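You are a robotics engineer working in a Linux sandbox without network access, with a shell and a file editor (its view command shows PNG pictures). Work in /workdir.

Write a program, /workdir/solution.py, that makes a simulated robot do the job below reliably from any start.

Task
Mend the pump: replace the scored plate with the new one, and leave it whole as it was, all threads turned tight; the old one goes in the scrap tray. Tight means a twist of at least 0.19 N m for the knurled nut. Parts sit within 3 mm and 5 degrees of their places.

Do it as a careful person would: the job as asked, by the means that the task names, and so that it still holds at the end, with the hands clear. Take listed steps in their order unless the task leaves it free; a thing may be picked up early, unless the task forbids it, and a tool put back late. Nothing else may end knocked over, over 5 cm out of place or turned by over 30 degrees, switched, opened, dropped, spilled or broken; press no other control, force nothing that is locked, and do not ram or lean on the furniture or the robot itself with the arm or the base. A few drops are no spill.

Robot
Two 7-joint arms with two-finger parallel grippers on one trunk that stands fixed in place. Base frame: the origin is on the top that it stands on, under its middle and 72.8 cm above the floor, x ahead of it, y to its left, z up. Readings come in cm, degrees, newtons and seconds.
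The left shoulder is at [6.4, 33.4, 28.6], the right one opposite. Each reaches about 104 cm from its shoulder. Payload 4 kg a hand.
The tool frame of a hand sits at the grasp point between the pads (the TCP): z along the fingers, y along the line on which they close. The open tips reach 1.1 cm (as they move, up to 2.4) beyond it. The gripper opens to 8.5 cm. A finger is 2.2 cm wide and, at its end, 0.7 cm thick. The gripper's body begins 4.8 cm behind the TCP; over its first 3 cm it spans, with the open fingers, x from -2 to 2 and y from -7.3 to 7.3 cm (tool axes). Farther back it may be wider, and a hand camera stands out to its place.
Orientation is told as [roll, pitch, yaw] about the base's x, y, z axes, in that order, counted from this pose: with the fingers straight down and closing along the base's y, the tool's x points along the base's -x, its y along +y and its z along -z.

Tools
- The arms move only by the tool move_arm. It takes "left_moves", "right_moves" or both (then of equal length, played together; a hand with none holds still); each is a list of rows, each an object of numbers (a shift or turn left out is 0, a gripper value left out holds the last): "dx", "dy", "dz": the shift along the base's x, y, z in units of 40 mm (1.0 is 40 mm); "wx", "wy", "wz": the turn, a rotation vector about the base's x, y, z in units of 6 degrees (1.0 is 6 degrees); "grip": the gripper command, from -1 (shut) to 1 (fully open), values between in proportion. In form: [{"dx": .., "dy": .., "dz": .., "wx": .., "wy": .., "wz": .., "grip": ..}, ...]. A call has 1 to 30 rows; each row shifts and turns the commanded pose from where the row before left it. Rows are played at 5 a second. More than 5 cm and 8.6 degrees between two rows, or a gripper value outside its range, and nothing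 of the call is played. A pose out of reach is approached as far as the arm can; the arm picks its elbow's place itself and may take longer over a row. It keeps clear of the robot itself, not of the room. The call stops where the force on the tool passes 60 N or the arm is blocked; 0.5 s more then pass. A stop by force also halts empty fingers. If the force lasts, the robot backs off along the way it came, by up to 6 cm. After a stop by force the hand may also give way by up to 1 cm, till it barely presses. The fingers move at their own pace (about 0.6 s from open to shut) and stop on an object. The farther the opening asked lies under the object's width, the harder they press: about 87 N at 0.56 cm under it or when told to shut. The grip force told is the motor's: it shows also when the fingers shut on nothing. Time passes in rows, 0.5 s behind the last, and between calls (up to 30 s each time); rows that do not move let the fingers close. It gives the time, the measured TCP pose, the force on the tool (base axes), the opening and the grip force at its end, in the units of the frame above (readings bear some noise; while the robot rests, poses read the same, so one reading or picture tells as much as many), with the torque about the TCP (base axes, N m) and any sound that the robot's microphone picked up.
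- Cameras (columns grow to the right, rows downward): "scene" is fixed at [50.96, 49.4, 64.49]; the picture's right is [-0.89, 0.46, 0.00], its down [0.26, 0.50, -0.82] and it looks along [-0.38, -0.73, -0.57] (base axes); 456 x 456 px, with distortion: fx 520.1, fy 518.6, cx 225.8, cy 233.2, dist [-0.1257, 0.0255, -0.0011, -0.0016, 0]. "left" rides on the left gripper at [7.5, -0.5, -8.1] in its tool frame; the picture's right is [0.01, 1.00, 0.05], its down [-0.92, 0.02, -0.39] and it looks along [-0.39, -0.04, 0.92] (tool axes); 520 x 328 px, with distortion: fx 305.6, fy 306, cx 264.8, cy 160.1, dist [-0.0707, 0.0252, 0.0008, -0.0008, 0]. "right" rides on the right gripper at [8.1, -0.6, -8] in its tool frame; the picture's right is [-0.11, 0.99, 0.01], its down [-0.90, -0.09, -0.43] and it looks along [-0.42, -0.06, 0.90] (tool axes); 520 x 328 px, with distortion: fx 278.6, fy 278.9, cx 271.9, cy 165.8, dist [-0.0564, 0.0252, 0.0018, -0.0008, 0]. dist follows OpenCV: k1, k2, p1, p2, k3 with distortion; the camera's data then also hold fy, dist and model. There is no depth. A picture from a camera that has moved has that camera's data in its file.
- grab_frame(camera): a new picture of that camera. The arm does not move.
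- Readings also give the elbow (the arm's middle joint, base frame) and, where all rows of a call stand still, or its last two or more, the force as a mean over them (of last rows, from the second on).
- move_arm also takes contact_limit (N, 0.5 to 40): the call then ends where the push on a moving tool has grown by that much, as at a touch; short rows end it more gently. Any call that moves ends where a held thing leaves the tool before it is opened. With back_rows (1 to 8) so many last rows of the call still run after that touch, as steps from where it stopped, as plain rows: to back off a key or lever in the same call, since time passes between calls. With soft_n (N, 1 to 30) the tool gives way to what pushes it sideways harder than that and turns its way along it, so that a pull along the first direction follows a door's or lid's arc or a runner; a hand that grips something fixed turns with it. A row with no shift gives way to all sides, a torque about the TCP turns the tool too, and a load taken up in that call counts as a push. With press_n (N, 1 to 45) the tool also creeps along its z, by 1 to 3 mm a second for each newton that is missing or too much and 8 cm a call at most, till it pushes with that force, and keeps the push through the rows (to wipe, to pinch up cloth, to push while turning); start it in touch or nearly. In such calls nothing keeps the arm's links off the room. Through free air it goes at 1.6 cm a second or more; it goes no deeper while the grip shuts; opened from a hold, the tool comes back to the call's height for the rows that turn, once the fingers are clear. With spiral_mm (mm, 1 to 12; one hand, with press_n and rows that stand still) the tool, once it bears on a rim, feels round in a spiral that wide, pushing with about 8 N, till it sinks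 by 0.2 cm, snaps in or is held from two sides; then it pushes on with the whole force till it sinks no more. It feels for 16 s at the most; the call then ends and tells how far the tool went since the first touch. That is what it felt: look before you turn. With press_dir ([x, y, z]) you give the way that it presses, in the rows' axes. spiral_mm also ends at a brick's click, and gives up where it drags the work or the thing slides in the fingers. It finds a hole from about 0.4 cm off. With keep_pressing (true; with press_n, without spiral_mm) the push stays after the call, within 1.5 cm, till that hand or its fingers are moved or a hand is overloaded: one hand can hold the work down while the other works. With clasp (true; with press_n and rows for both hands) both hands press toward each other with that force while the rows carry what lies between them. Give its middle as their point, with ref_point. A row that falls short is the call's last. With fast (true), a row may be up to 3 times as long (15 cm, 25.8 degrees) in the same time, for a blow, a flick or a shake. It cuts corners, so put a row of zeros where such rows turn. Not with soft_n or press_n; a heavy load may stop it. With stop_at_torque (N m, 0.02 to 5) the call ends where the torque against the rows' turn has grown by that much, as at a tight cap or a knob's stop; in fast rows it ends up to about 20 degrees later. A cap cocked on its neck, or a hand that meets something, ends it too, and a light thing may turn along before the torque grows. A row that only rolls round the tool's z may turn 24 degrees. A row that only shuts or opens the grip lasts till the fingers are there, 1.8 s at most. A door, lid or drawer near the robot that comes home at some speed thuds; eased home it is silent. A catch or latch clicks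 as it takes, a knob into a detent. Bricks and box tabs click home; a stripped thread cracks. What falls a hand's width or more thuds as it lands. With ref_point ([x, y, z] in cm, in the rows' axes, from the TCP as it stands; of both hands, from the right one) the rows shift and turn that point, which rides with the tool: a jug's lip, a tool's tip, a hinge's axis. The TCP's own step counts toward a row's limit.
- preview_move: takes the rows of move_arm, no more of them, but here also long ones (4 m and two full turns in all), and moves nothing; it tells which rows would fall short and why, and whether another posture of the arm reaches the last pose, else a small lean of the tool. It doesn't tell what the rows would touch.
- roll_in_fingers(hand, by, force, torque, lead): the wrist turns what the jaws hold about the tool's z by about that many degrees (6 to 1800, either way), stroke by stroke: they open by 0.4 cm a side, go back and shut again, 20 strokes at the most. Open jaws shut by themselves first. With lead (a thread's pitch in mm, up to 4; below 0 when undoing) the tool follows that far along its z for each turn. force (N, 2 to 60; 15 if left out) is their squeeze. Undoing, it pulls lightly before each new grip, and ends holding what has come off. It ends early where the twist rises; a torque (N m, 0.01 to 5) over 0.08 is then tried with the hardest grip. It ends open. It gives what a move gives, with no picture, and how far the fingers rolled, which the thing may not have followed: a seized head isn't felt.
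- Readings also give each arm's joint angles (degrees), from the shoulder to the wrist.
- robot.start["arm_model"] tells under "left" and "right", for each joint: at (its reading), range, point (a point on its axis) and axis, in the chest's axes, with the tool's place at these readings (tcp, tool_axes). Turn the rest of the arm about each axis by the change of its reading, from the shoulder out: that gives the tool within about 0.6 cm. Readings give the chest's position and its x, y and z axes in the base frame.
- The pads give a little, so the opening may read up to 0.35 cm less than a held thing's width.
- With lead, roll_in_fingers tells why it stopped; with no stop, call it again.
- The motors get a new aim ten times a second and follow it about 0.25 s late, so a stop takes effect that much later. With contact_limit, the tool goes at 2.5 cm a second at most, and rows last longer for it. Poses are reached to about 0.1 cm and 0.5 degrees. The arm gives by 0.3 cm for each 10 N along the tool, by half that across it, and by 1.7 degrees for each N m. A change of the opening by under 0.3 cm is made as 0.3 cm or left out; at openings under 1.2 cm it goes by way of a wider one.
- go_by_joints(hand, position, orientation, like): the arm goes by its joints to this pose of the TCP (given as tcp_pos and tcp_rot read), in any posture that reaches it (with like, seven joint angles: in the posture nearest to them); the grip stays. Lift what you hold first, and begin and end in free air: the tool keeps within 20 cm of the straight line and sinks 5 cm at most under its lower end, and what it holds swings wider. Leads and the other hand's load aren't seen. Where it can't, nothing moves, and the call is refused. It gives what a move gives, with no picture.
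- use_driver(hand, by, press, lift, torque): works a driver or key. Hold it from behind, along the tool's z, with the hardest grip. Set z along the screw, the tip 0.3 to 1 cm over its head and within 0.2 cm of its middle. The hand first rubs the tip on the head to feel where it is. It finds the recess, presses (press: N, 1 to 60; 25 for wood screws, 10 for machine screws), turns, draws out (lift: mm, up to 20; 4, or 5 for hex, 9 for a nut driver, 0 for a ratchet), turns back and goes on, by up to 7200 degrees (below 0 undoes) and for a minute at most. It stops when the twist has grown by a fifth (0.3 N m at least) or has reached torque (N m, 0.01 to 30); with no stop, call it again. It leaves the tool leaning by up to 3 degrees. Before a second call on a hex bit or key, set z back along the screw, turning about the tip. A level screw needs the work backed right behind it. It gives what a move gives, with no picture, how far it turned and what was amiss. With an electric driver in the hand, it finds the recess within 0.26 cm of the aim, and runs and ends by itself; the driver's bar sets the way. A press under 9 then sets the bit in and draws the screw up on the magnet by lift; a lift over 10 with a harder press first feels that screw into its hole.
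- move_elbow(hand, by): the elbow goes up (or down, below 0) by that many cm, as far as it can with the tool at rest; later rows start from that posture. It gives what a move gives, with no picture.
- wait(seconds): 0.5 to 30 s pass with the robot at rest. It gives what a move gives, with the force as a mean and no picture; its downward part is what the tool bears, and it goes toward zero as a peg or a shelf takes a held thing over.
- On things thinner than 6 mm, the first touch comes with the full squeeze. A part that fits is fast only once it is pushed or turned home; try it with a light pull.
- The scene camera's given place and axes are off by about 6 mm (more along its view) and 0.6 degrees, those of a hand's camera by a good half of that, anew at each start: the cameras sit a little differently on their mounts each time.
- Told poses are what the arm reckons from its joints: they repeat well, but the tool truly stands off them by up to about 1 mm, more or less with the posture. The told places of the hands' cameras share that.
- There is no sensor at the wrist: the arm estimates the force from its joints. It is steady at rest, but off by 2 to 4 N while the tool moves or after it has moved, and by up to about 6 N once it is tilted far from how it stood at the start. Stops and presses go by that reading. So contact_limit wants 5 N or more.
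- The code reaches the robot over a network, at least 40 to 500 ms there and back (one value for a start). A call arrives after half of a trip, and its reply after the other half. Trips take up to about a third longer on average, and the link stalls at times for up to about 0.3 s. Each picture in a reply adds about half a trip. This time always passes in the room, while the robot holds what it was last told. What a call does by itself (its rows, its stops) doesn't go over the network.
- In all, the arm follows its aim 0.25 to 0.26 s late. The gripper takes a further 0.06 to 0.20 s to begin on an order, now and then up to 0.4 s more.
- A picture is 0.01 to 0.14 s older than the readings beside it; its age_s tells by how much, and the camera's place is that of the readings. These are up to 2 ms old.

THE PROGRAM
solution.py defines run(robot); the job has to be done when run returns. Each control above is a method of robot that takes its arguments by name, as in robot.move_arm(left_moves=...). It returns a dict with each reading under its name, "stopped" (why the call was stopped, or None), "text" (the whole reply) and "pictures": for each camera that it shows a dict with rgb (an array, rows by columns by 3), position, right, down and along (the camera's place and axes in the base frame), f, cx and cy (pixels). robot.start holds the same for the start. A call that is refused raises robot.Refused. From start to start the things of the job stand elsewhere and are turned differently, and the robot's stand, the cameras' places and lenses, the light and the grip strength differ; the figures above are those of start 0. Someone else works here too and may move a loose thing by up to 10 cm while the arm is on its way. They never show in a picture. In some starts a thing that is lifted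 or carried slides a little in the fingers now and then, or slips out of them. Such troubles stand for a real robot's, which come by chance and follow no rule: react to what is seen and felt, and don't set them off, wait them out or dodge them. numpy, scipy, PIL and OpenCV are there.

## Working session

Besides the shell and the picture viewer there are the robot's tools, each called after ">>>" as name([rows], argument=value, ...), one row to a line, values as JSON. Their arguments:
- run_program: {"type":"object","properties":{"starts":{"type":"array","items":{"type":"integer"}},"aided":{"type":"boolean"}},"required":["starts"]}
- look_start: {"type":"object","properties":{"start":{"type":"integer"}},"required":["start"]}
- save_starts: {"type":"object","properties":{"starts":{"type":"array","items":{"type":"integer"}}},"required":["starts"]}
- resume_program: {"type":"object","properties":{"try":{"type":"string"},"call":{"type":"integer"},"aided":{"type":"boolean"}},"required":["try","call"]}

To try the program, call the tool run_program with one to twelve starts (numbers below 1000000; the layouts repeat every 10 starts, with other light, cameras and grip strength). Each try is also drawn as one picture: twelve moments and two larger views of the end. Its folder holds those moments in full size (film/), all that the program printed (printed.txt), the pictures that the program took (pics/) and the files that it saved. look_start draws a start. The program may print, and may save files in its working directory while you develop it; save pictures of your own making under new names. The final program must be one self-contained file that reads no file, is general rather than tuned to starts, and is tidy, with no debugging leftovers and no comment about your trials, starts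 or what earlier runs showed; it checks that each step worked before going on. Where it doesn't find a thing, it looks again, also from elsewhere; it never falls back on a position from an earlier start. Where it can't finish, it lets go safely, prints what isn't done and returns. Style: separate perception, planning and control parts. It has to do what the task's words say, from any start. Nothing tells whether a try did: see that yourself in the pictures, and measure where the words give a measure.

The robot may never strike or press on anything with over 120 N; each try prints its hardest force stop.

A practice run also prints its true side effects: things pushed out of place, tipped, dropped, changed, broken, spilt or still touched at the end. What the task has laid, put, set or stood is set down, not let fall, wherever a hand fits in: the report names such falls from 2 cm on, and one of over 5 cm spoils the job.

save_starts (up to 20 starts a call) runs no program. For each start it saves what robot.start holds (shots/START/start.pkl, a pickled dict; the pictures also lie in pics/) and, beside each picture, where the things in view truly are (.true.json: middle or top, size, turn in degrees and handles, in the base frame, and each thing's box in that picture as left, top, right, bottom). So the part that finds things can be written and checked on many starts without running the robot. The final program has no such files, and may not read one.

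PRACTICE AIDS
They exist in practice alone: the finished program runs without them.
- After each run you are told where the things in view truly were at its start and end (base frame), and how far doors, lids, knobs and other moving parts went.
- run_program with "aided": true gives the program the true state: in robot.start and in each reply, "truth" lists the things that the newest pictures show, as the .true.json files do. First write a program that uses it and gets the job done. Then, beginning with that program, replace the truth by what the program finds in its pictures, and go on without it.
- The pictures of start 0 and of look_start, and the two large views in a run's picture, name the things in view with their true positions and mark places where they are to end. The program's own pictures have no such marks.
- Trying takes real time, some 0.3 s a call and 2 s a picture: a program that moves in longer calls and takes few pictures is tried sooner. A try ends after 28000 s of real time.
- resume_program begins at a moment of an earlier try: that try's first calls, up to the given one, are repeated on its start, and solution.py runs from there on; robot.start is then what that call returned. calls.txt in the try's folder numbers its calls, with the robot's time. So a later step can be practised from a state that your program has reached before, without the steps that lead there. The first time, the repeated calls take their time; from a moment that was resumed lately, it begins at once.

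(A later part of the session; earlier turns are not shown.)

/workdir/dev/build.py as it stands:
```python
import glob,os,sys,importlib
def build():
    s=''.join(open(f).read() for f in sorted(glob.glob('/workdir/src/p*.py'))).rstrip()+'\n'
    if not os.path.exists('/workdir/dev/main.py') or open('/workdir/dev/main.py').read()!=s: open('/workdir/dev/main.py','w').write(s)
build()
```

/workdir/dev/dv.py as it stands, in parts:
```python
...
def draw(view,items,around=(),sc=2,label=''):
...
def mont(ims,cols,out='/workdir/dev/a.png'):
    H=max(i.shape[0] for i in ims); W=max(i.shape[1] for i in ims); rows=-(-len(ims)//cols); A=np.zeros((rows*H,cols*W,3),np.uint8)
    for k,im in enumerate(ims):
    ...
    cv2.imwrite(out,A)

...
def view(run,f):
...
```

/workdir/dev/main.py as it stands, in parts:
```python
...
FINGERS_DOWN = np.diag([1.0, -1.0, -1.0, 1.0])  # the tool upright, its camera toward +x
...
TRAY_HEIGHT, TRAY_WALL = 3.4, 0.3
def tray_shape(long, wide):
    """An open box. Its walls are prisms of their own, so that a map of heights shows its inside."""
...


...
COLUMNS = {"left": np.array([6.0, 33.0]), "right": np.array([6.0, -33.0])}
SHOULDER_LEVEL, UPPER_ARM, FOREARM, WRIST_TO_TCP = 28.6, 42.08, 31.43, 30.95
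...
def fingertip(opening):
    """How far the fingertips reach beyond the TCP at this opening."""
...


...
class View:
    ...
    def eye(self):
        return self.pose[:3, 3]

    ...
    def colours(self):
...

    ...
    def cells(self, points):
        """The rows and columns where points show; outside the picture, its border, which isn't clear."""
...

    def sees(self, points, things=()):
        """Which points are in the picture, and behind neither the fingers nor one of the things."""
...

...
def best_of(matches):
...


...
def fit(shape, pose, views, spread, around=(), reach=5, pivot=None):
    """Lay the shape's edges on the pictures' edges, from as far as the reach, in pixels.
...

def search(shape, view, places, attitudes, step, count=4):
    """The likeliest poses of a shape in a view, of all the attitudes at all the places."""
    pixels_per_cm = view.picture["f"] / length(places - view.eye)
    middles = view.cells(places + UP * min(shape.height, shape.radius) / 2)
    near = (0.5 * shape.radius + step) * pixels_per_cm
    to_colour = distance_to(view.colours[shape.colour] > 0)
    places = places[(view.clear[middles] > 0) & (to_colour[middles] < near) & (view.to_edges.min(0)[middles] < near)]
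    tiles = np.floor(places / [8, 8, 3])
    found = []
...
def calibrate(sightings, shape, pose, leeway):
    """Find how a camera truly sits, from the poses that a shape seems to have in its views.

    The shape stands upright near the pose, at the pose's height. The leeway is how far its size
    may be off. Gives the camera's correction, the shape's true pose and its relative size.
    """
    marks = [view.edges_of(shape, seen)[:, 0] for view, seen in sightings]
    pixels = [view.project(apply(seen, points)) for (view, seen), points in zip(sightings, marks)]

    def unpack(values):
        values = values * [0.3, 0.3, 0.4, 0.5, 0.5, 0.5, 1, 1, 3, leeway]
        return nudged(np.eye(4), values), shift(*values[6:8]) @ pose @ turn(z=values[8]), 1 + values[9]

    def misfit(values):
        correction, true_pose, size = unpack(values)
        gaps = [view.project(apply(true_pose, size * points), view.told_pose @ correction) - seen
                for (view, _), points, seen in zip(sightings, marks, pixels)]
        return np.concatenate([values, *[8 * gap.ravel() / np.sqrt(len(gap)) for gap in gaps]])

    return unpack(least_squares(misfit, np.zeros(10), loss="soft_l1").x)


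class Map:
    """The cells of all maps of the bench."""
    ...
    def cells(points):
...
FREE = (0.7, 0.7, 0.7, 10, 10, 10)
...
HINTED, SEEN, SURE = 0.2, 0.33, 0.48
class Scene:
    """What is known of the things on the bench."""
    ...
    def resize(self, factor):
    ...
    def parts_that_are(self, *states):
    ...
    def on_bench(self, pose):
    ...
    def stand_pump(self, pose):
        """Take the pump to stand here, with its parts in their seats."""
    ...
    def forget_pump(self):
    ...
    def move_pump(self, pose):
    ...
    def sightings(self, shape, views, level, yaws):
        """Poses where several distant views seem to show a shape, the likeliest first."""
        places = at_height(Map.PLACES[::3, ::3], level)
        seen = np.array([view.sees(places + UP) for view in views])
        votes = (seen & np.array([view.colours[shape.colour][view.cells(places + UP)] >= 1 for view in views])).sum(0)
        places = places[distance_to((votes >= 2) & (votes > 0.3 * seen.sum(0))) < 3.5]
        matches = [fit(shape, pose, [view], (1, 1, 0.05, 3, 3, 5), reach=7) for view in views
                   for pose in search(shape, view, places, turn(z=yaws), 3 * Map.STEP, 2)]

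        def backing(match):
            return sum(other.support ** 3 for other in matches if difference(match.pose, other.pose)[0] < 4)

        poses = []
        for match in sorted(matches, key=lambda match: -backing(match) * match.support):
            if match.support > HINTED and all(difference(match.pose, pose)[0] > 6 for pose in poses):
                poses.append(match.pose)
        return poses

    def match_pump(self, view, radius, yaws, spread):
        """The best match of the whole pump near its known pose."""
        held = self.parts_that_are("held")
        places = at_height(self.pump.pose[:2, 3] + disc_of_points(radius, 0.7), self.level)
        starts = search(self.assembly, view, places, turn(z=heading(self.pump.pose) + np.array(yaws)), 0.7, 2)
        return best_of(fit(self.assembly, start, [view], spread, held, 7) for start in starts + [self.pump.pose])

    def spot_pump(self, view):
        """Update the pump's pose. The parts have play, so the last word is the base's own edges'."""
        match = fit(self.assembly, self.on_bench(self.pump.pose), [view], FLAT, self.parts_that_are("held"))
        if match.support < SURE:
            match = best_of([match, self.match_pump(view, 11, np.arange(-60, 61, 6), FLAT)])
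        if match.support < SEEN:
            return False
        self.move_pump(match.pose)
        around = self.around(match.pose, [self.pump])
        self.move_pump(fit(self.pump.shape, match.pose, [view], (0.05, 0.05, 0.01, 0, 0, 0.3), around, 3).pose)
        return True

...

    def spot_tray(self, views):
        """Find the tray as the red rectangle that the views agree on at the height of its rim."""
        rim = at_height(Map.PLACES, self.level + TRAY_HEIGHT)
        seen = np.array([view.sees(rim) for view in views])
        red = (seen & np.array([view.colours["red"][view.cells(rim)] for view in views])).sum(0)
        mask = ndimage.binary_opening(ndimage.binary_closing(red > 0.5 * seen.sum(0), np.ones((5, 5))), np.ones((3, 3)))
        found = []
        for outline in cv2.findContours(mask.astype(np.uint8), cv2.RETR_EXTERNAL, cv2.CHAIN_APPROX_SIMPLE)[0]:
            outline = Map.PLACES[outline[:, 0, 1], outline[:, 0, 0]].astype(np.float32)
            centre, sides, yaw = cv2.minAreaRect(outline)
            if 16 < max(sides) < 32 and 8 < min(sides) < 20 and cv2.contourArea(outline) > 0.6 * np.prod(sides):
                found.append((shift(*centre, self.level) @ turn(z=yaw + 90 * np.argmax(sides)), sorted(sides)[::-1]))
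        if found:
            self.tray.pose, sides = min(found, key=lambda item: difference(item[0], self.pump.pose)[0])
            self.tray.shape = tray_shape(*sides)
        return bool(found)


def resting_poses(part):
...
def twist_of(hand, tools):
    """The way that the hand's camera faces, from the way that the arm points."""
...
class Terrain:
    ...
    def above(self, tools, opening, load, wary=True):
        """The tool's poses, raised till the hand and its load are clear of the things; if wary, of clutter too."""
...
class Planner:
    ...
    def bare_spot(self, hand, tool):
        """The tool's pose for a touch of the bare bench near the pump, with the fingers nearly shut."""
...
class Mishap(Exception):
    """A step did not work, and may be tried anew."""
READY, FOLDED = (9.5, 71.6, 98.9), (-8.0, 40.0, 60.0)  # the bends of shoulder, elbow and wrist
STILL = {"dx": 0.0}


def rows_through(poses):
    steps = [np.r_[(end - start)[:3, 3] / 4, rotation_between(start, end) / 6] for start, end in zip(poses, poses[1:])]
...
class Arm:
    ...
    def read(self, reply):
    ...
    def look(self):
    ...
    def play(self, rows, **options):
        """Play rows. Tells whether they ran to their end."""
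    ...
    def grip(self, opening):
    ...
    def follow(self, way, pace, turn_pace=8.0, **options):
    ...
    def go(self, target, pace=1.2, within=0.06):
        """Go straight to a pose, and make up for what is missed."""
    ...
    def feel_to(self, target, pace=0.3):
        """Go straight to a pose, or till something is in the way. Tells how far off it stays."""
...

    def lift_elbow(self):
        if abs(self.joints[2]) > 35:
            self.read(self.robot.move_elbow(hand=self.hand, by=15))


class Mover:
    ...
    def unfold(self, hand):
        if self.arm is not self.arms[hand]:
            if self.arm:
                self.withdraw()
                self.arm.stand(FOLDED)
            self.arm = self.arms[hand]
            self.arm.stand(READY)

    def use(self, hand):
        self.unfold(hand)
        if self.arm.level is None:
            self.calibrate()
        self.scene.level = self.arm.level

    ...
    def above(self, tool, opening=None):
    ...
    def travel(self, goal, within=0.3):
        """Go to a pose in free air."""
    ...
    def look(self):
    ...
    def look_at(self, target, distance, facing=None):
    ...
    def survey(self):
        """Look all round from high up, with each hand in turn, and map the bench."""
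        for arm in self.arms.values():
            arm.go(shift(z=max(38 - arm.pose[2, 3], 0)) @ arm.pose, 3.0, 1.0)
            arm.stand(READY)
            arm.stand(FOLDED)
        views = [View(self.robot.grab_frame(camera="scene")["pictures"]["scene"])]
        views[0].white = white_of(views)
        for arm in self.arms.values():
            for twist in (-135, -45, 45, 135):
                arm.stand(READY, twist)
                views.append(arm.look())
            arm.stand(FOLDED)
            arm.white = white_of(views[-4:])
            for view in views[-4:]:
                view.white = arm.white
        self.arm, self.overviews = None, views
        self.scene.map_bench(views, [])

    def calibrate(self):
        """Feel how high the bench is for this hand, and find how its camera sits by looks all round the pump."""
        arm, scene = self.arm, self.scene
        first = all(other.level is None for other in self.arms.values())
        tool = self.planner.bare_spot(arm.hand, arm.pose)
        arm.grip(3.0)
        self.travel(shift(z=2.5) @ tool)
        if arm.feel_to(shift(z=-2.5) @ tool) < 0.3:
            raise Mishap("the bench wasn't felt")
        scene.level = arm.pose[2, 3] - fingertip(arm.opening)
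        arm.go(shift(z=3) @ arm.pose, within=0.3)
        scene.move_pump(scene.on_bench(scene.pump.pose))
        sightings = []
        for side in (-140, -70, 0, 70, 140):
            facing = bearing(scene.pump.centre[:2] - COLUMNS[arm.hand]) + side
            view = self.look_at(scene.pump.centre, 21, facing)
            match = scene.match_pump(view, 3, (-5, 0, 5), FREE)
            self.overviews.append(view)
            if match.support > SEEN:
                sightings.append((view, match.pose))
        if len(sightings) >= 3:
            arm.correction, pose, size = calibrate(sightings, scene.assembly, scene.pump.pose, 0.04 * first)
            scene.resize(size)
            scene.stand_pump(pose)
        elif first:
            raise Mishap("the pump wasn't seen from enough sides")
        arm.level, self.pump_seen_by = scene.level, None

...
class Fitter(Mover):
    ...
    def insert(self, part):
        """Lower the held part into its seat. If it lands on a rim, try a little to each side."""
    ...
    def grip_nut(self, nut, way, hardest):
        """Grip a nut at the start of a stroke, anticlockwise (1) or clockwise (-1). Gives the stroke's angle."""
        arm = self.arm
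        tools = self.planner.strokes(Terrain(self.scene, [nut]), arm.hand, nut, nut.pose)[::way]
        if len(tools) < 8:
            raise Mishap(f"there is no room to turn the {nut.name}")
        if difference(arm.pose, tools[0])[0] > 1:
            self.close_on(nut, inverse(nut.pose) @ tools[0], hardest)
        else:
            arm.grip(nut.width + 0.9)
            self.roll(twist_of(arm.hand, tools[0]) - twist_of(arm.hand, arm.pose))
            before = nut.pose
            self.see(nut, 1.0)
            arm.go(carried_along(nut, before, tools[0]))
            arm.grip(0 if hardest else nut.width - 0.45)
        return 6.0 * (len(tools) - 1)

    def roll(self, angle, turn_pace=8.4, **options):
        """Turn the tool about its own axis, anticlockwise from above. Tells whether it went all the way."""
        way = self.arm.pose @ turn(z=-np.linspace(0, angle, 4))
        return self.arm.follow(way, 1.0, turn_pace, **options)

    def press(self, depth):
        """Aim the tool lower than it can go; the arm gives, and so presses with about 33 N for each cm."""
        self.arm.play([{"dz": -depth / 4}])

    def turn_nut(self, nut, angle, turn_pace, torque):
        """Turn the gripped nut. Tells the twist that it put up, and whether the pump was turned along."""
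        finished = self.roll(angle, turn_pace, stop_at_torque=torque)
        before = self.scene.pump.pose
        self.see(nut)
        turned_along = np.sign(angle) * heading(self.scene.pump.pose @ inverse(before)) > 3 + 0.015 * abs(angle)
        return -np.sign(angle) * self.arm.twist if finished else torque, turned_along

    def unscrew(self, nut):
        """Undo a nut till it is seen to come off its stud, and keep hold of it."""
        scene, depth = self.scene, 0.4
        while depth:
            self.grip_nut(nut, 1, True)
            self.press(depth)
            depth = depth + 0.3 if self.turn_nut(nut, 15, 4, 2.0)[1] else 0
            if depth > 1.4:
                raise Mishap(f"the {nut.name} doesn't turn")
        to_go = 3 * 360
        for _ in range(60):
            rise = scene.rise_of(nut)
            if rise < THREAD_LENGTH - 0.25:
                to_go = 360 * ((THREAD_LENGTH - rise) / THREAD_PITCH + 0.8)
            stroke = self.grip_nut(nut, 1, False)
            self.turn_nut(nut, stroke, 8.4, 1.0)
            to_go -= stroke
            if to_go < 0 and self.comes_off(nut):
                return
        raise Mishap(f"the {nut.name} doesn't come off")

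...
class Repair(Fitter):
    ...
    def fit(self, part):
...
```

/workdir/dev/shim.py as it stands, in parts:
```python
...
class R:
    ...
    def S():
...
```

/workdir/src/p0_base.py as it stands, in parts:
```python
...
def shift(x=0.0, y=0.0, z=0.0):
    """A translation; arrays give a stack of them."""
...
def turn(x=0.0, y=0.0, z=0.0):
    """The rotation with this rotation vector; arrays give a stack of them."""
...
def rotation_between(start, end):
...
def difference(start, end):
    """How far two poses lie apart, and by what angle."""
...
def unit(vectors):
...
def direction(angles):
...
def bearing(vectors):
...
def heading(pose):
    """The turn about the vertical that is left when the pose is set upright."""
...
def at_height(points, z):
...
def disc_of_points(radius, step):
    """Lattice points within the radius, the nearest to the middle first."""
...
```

View /workdir/dev/a.png

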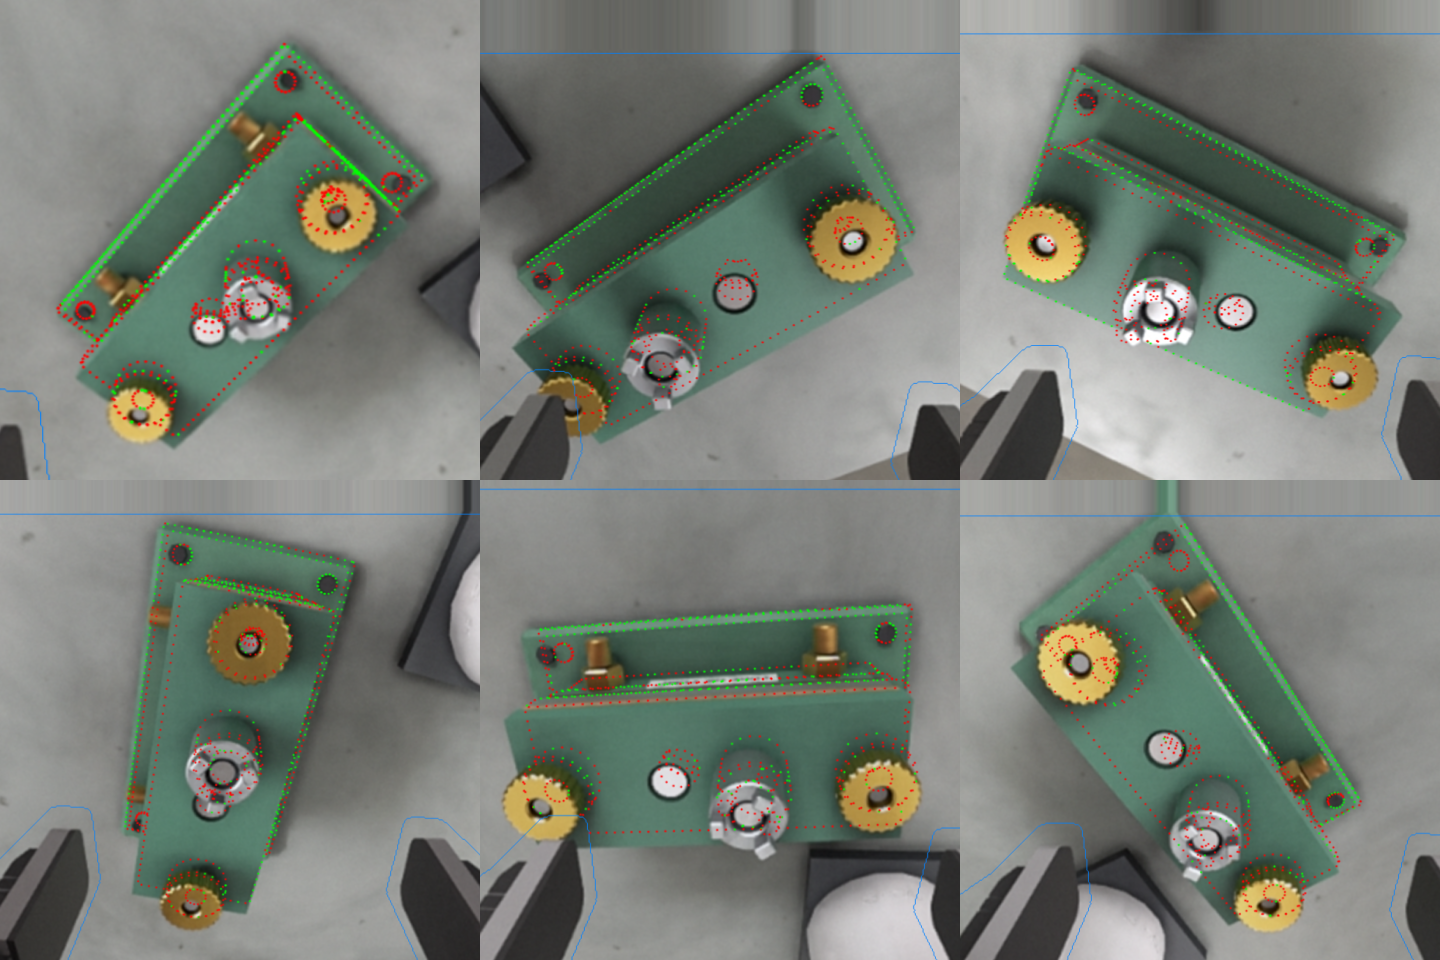

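```bash
cd /workdir; grep '^      #' runs/015_start0/log.txt | sed -n '4,17p;32,52p' | cut -c1-200; cat > /tmp/a.py <<'EOF'
import sys; sys.path.insert(0,'/workdir/dev')
from dv import *
run='runs/015_start0'; ims=[]
for n in (90,):
    v=view(run,n); ims+= [draw(v,[],sc=1),np.repeat(v.colours['red'][...,None]*np.uint8(255),3,2)]
mont(ims,2)
EOF
python /tmp/a.py
```

```text
      #4 13.4 r 4  [ 40.99 -47.83  38.02] [ 0.  -0.1  0. ] F [ 0. -0.  0.] Mz 0.06 w 8.52 0.1 q [  18   11   51   84   -9   89 -147]   
      #5 21.7 r go_by_joints  [ 40.95 -47.89  44.02] [  0.1  -0.2 157. ] F [ 0. -0. -1.] Mz 0.02 w 8.52 0.0 q [-20  10   4  72   0  99   1]   
      #7 24.7 l go_by_joints  [33.44  6.77 44.01] [  0.2   0.1 136.2] F [ 1. -1.  1.] Mz 0.05 w 8.52 0.1 q [42  9 -1 72  0 99  0]   
      #8 27.5 l go_by_joints  [36.16  4.2  95.82] [ -7.   87.9 129.2] F [-1. -2. -2.] Mz 0.34 w 8.52 0.0 q [38 -8 -2 40 -3 60  2]   
      #9 28.4 r go_by_joints  [ 40.96 -47.88  44.02] [  0.1  -0.2 157. ] F [ 0. -0. -1.] Mz 0.03 w 8.52 0.3 q [-20  10   4  72   0  99   1]   
      #10 31.4 r go_by_joints  [ 44.37 -49.28  95.86] [ -6.5  88.1 150.4] F [1. 0. 4.] Mz 0.02 w 8.52 0.1 q [-22  -8   1  40   0  60   0]   
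      #12 39.2 l go_by_joints  [33.48  6.77 44.  ] [-0.2  0.   1.4] F [ 0. -1.  0.] Mz 0.06 w 8.52 0.0 q [ 41  10  -3  72   0  99 135]   
      #14 44.9 l go_by_joints  [33.46  6.73 43.98] [-0.3  0.  91.3] F [ 0. -1. -1.] Mz 0.05 w 8.52 0.0 q [47  9  4 72  0 99 46]   
      #16 50.6 l go_by_joints  [33.5   6.75 44.05] [  -0.1    0.  -178.6] F [1. 0. 0.] Mz 0.05 w 8.52 0.1 q [ 45  10   2  71   0  99 -44]   
      #18 56.3 l go_by_joints  [33.48  6.76 44.01] [  0.3   0.  -88.7] F [ 1.  1. -0.] Mz -0.13 w 8.52 0.0 q [  46    9    2   72    0   99 -135]   
      #20 64.4 l go_by_joints  [36.17  4.18 95.84] [  4.4  88.  140.6] F [-2. -1. -1.] Mz 0.38 w 8.52 0.0 q [42 -8  0 40 -2 60  1]   
      #21 72.0 r go_by_joints  [ 41.04 -47.82  44.04] [ 0.   0.2 22.1] F [ 0. -1.  0.] Mz -0.03 w 8.52 0.1 q [ -21   10    2   71    0   99 -134]   
      #23 77.8 r go_by_joints  [ 40.97 -47.86  43.95] [  0.2   0.  111.9] F [ 0. -0.  1.] Mz -0.02 w 8.52 0.0 q [-24  10  -1  72   0  99 -45]   
      #25 83.5 r go_by_joints  [ 40.96 -47.84  43.99] [  -0.1    0.  -158.1] F [ 0. -1.  1.] Mz 0.03 w 8.52 0.1 q [-24  10  -1  72   0  99  45]   
      #53 147.8 l move_elbow {'by': 15} [ 20.61 -21.68  14.67] [ -0.1   0.2 -29.8] F [ 2. -0. -1.] Mz -0.08 w 8.52 0.0 q [ 69  43 -11  74   8  64 129]   ['left hand out of reach, approached as far as 
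      #55 150.4 l 9  [ 19.22 -22.3   14.69] [ 0.  -0.2 30.5] F [ 1. -0. -2.] Mz -0.02 w 8.52 0.1 q [79 43  4 73 -3 64 75]   
      #58 154.1 l 11  [ 19.45 -24.26  14.71] [ -0.1   0.  104.8] F [ 0.  0. -1.] Mz -0.13 w 8.52 0.1 q [ 88  46  24  69 -18  68  10]   
      #61 157.7 l 11  [ 21.24 -24.48  14.53] [   0.1   -0.1 -179.9] F [-1. -1.  0.] Mz 0.11 w 8.52 0.0 q [ 94  50  40  68 -31  73 -55]   
      #63 160.4 l move_elbow {'by': 15} [ 21.26 -24.49  14.56] [   0.1   -0.1 -179.9] F [-0.  0. -0.] Mz 0.12 w 8.52 0.1 q [ 78  46   6  66  -4  67 -72]   ['left hand out of reach, approached as far a
      #65 163.0 l 9  [ 22.12 -23.3   14.68] [   0.1    0.  -120.2] F [ 1. -0.  0.] Mz 0.01 w 8.52 0.0 q [  84   46   20   69  -15   68 -124]   
      #68 167.6 l 11  [ 13.85 -46.34  19.35] [   9.2  -26.2 -137. ] F [-0. -1. -2.] Mz -0.07 w 8.52 0.1 q [  80   61    8   34  -27   66 -116]   
      #71 169.4 l 2  [ 13.97 -46.26  19.48] [   9.4  -26.7 -137. ] F [ 0. -0. -1.] Mz -0.09 w 8.52 0.0 q [  80   60    8   35  -27   65 -115]   
      #74 171.6 l 2  [ 13.85 -46.26  19.43] [   9.9  -26.5 -137.8] F [-0. -1. -2.] Mz -0.1 w 8.52 0.0 q [  80   60    8   36  -27   64 -114]   
      #77 173.2 l 2  [ 13.96 -46.28  19.38] [   9.2  -26.2 -136.9] F [-1. -0. -1.] Mz -0.03 w 8.52 0.0 q [  80   60    8   34  -27   66 -115]   
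      #80 175.4 l 2  [ 13.91 -46.24  19.42] [   9.9  -26.5 -137.3] F [ 1. -1. -1.] Mz -0.25 w 8.52 0.0 q [  80   60    8   36  -27   64 -115]   
      #83 177.1 l 2  [ 13.86 -46.3   19.41] [   9.5  -26.4 -137.5] F [-0. -2. -2.] Mz -0.25 w 8.52 0.1 q [  80   60    8   35  -27   65 -115]   
      #86 179.2 l 2  [ 13.93 -46.28  19.39] [   9.5  -26.3 -137.5] F [-0. -2. -2.] Mz -0.25 w 8.52 0.0 q [  80   60    8   35  -27   65 -115]   
      #89 180.8 l 2  [ 13.87 -46.37  19.39] [   9.5  -26.3 -137. ] F [ 1. -1. -1.] Mz -0.3 w 8.52 0.1 q [  80   60    8   35  -27   65 -115]   
      #92 183.0 l 2  [ 13.87 -46.37  19.39] [   9.5  -26.3 -137. ] F [ 1. -1. -2.] Mz -0.31 w 8.52 0.1 q [  80   60    8   35  -27   65 -115]   
      #95 184.6 l 2  [ 13.92 -46.27  19.49] [   9.5  -26.4 -137.5] F [-0.  0. -2.] Mz -0.24 w 8.52 0.0 q [  80   60    8   34  -27   65 -115]   
```

View /workdir/dev/a.png

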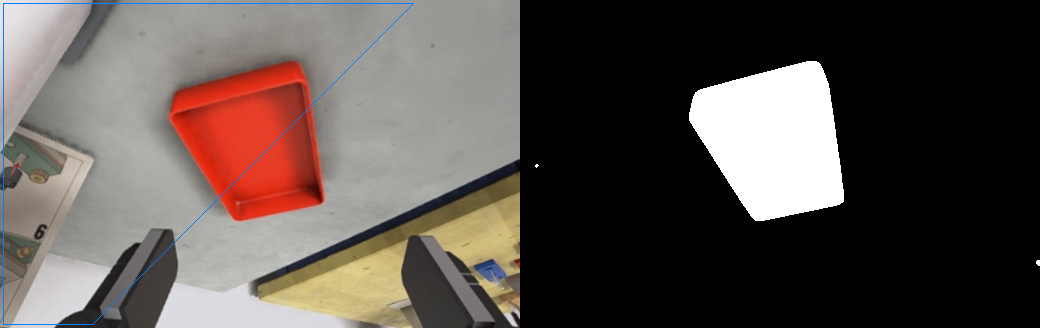

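```bash
cd /workdir; cat > dev/ed.py <<'EOF'
import glob
def sub(old,new,count=1):
    hits=[f for f in sorted(glob.glob('/workdir/src/p*.py')) if old in open(f).read()]
    n=sum(open(f).read().count(old) for f in hits)
    assert n==count or (count==0 and n), (n,old[:90])
    for f in hits:
        s=open(f).read(); open(f,'w').write(s.replace(old,new))
def fun(name,new,cls=None):
    """replace a whole def (with its decorators kept) by new text; empty text deletes it"""
    import ast
    for f in sorted(glob.glob('/workdir/src/p*.py')):
        s=open(f).read(); t=ast.parse(s)
        for top in t.body:
            nodes=[top] if cls is None else top.body if isinstance(top,ast.ClassDef) and top.name==cls else []
            for n in nodes:
                if isinstance(n,(ast.FunctionDef,ast.ClassDef)) and n.name==name:
                    L=s.split('\n'); a,b=n.lineno-1,n.end_lineno
                    if not new:
                        a-=len(n.decorator_list)
                        while L[a-1]=='': a-=1
                    L[a:b]=new.strip('\n').split('\n') if new else []; open(f,'w').write('\n'.join(L)); return
    raise KeyError(name)
EOF
python - <<'EOF'
import sys; sys.path.insert(0,'/workdir/dev')
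from ed import *
sub('''def search(shape, view''','''def improved(match, shape, views, spread, around=()):
    """Get a match out of a near miss, by fitting anew from a little nearer, farther and to each side."""
    toward = unit(views[0].eye - match.pose[:3, 3])
    steps = [0.7 * spread[k] * match.pose[:3, k] for k in (0, 1)] + [1.5 * spread[2] * toward]
    rival = best_of(fit(shape, shift(*way * step) @ match.pose, views, spread, around, 8)
                    for step in steps for way in (1, -1))
    if rival.support > match.support + 0.02:
        return improved(rival, shape, views, spread, around)
    return best_of([match, rival])


def search(shape, view''')
fun('match_pump','''
    def match_pump(self, view, radius, yaws, spread):
        """The best match of the whole pump near its known pose."""
        held = self.parts_that_are("held")
        places = self.pump.pose[:2, 3] + disc_of_points(radius, 0.7)
        attitudes = turn(z=heading(self.pump.pose) + np.array(yaws))
        starts = [start for rise in ((-1.3, 0, 1.3) if spread is FREE else (0,))
                  for start in search(self.assembly, view, at_height(places, self.level + rise), attitudes, 0.7, 2)]
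        matches = sorted((fit(self.assembly, start, [view], spread, held, 7) for start in starts),
                         key=lambda match: -match.support)
        return best_of(improved(match, self.assembly, [view], spread, held) for match in matches[:3])
''','Scene')
sub(''', np.zeros(10), loss="soft_l1").x)''',''', np.zeros(10)).x)''')
fun('spot_tray','''
    def spot_tray(self, views):
        """Find the tray as the rectangle over which the views show red, both at its foot and at its rim."""
        levels = np.array([at_height(Map.PLACES, self.level + height) for height in (0, TRAY_HEIGHT)])
        seen = np.array([view.sees(levels).all(0) for view in views])
        red = (seen & np.array([view.colours["red"][view.cells(levels)].all(0) for view in views])).sum(0)
        mask = ndimage.binary_opening(ndimage.binary_closing(red > 0.5 * seen.sum(0), np.ones((5, 5))), np.ones((3, 3)))
        found = []
        for outline in cv2.findContours(mask.astype(np.uint8), cv2.RETR_EXTERNAL, cv2.CHAIN_APPROX_SIMPLE)[0]:
            outline = Map.PLACES[outline[:, 0, 1], outline[:, 0, 0]].astype(np.float32)
            centre, sides, yaw = cv2.minAreaRect(outline)
            if 16 < max(sides) < 32 and 8 < min(sides) < 20 and cv2.contourArea(outline) > 0.6 * np.prod(sides):
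                found.append((shift(*centre, self.level) @ turn(z=yaw + 90 * np.argmax(sides)), sorted(sides)[::-1]))
        if found:
            self.tray.pose, sides = min(found, key=lambda item: difference(item[0], self.pump.pose)[0])
            self.tray.shape = tray_shape(*sides)
        return bool(found)
'''.replace('view.colours["red"][view','ndimage.binary_fill_holes(view.colours["red"])[view').replace('''.all(0) for view in views])).sum(0)''','''.all(0)
                                for view in views])).sum(0)'''),'Scene')
sub('''        for side in (-140, -70, 0, 70, 140):
            facing = bearing(scene.pump.centre[:2] - COLUMNS[arm.hand]) + side
            view = self.look_at(scene.pump.centre, 21, facing)
            match = scene.match_pump(view, 3, (-5, 0, 5), FREE)
            self.overviews.append(view)
            if match.support > SEEN:
''','''        for side, distance, aside in ((-135, 21, 2), (-90, 33, -11), (-45, 21, -4), (45, 21, 4), (90, 33, 11), (135, 21, -2)):
            facing = bearing(scene.pump.centre[:2] - COLUMNS[arm.hand]) + side
            view = self.look_at(scene.pump.centre + at_height(aside * direction(facing + 90), 0), distance, facing)
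            match = scene.match_pump(view, 3, (-4, 0, 4), FREE)
            self.overviews.append(view)
            if match.support > SURE:
''')
sub("if len(sightings) >= 3:","if len(sightings) >= 4:")
fun('stand','''
    def stand(self, bends):
        """Go by the joints into a posture high above the bench. The robot doesn't always find the way at once."""
        pitches = np.cumsum(bends)
        up, out = np.array([UPPER_ARM, FOREARM, WRIST_TO_TCP]) @ direction(pitches)
        pose = (shift(*COLUMNS[self.hand], SHOULDER_LEVEL) @ turn(z=self.azimuth) @ shift(out, 0, up)
                @ turn(y=pitches[2] - 180) @ FINGERS_DOWN)
        for twist in (0, 10, -10, 25, -25):
            angles = Rotation.from_matrix((pose @ turn(z=-twist))[:3, :3] * [-1, 1, -1]).as_euler("xyz", degrees=True)
            like = np.array([self.sense * self.azimuth, bends[0], 0, bends[1], 0, bends[2], self.sense * twist])
            with contextlib.suppress(self.robot.Refused):
                return self.read(self.robot.go_by_joints(hand=self.hand, position=pose[:3, 3].tolist(),
                                                         orientation=angles.tolist(), like=like.tolist()))
        raise Mishap(f"the {self.hand} arm finds no way to its posture")
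''','Arm')
fun('roll','','Fitter')
fun('press','','Fitter')
sub('''    def lift_elbow(self):
        if abs(self.joints[2]) > 35:''','''    def roll(self, angle, turn_pace=8.4, **options):
        """Turn the tool about its own axis, anticlockwise from above. Tells whether it went all the way."""
        return self.follow(self.pose @ turn(z=-np.linspace(0, angle, 4)), 1.0, turn_pace, **options)

    def press(self, depth):
        """Aim the tool lower than it can go; the arm gives, and so presses with about 33 N for each cm."""
        self.play([{"dz": -depth / 4}])

    def lift_elbow(self):
        """Rolling the tool swings the elbow out to the side; bring it back up if it is far out."""
        if abs(self.joints[2]) > 25:''')
sub("self.press(","self.arm.press(",0)
sub("finished = self.roll(","finished = self.arm.roll(")
sub('''            self.roll(twist_of(arm.hand, tools[0]) - twist_of(arm.hand, arm.pose))
''','''            if abs(arm.joints[2]) > 58:
                arm.roll(twist_of(arm.hand, tools[len(tools) // 2]) - twist_of(arm.hand, arm.pose))
                arm.lift_elbow()
            arm.roll(twist_of(arm.hand, tools[0]) - twist_of(arm.hand, arm.pose))
''')
sub('''            for twist in (-135, -45, 45, 135):
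                arm.stand(READY, twist)
                views.append(arm.look())
            arm.stand(FOLDED)
''','''            arm.stand(READY)
            for angle in (-135, 90, 90, 90):
                arm.roll(angle)
                views.append(arm.look())
            arm.roll(-135)
            arm.stand(FOLDED)
''')
EOF
cat > /tmp/a.py <<'EOF'
import sys; sys.path.insert(0,'/workdir/dev')
from dv import *
run='runs/015_start0'; sc=Scene(); sc.level=-0.8; sc.stand_pump(shift(20.56,-23.2,-.8)@turn(z=94.8)); S=[]
for n in (47,58,71,75,79,82,87):
    v=view(run,n); t=time.time(); m=sc.match_pump(v,3,(-5,0,5),FREE); t1=time.time(); m2=sc.match_pump(v,3,(175,180,185),FREE)
    print(m.support,m.pose[:3,3],t1-t,m2.support); S.append((v,m.pose))
for s in (S,S[2:]):
    c,p,z=calibrate(s,sc.assembly,sc.pump.pose,0.04); print(c[:3,3],rotation_between(np.eye(4),c),p[:3,3],heading(p),z)
EOF
python /tmp/a.py
```

```text
0.6531327027206746 [ 20.49 -23.28   1.  ] 5.318511486053467 0.5839358590181865
0.6338703217862774 [ 20.81 -23.12   1.02] 4.781068801879883 0.5817729660732743
0.6980918453334634 [ 19.8  -22.61   0.56] 4.04712176322937 0.5813407855438314
0.6669846089290693 [ 19.77 -23.01   0.57] 2.9159157276153564 0.5533134027134696
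0.6330659687148682 [ 20.18 -23.26   0.59] 3.3204782009124756 0.5853979175819308
0.6164886813132737 [ 20.52 -22.92   0.53] 5.059952974319458 0.5225686239236403
0.6800248692018122 [ 20.35 -22.55   0.55] 7.07082462310791 0.5310864083477105
[ 0.08 -0.11  0.28] [-0.04 -0.2   0.25] [ 20.1  -22.84  -0.8 ] 94.29653319105613 1.0479858968219582
[ 0.06 -0.1   0.25] [ 0.   -0.14  0.07] [ 20.1  -22.84  -0.8 ] 94.49868018361339 1.0493080456898582
```

```bash
cd /workdir; python - <<'EOF'
import sys; sys.path.insert(0,'/workdir/dev')
from ed import *
fun('calibrate','''
    def feel_bench(self):
        """The bench's height as the hand in use reckons it."""
        arm = self.arm
        tool = self.planner.bare_spot(arm.hand, arm.pose)
        arm.grip(3.0)
        self.travel(shift(z=2.5) @ tool)
        if arm.feel_to(shift(z=-2.5) @ tool) < 0.3:
            raise Mishap("the bench wasn't felt")
        level = arm.pose[2, 3] - fingertip(arm.opening)
        arm.go(shift(z=3) @ arm.pose, within=0.3)
        return level

    def calibrate(self):
        """Find how the camera of the hand in use sits, by looks all round the pump; at first, the pump's size too."""
        arm, scene = self.arm, self.scene
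        first = all(other.level is None for other in self.arms.values())
        scene.level = self.feel_bench()
        scene.move_pump(scene.on_bench(scene.pump.pose))
        views = []
        for side, distance, aside in CALIBRATION_LOOKS:
            facing = bearing(scene.pump.centre[:2] - COLUMNS[arm.hand]) + side
            views.append(self.look_at(scene.pump.centre + at_height(aside * direction(facing + 90), 0), distance, facing))
        self.overviews += views
        sightings = scene.pump_sightings(views)
        if len(sightings) >= 4:
            arm.correction, pose, size = calibrate(sightings, scene.assembly, scene.on_bench(sightings[0][1]), 0.04 * first)
            scene.resize(size)
            scene.stand_pump(pose)
        elif first:
            scene.forget_pump()
            raise Mishap("the pump wasn't seen from enough sides")
        arm.level, self.pump_seen_by = scene.level, None
''','Mover')
sub('''STILL = {"dx": 0.0}
''','''STILL = {"dx": 0.0}
# The camera's side, its distance, and how far beside the pump it is aimed.
CALIBRATION_LOOKS = [(-135, 21, 2), (-90, 33, -11), (-45, 21, -4), (45, 21, 4), (90, 33, 11), (135, 21, -2)]
''')
sub('''    def spot_pump(self, view):''','''    def pump_sightings(self, views):
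        """The pump's pose as each of the views shows it. While it is whole, they also tell which way round it is."""
        found = [(view, self.match_pump(view, 3, (-4, 0, 4), FREE)) for view in views]
        found = [(view, match.pose) for view, match in found if match.support > SURE]
        ways = (0, 180) if self.parts["coupling"].state == "seated" else (0,)
        matches = max(([fit(self.assembly, pose @ turn(z=way), [view], FREE) for view, pose in found] for way in ways),
                      key=lambda group: sum(match.support for match in group))
        return [(view, match.pose) for (view, _), match in zip(found, matches)]

    def spot_pump(self, view):''')
EOF
python dev/build.py
```

```text
(no output)
```

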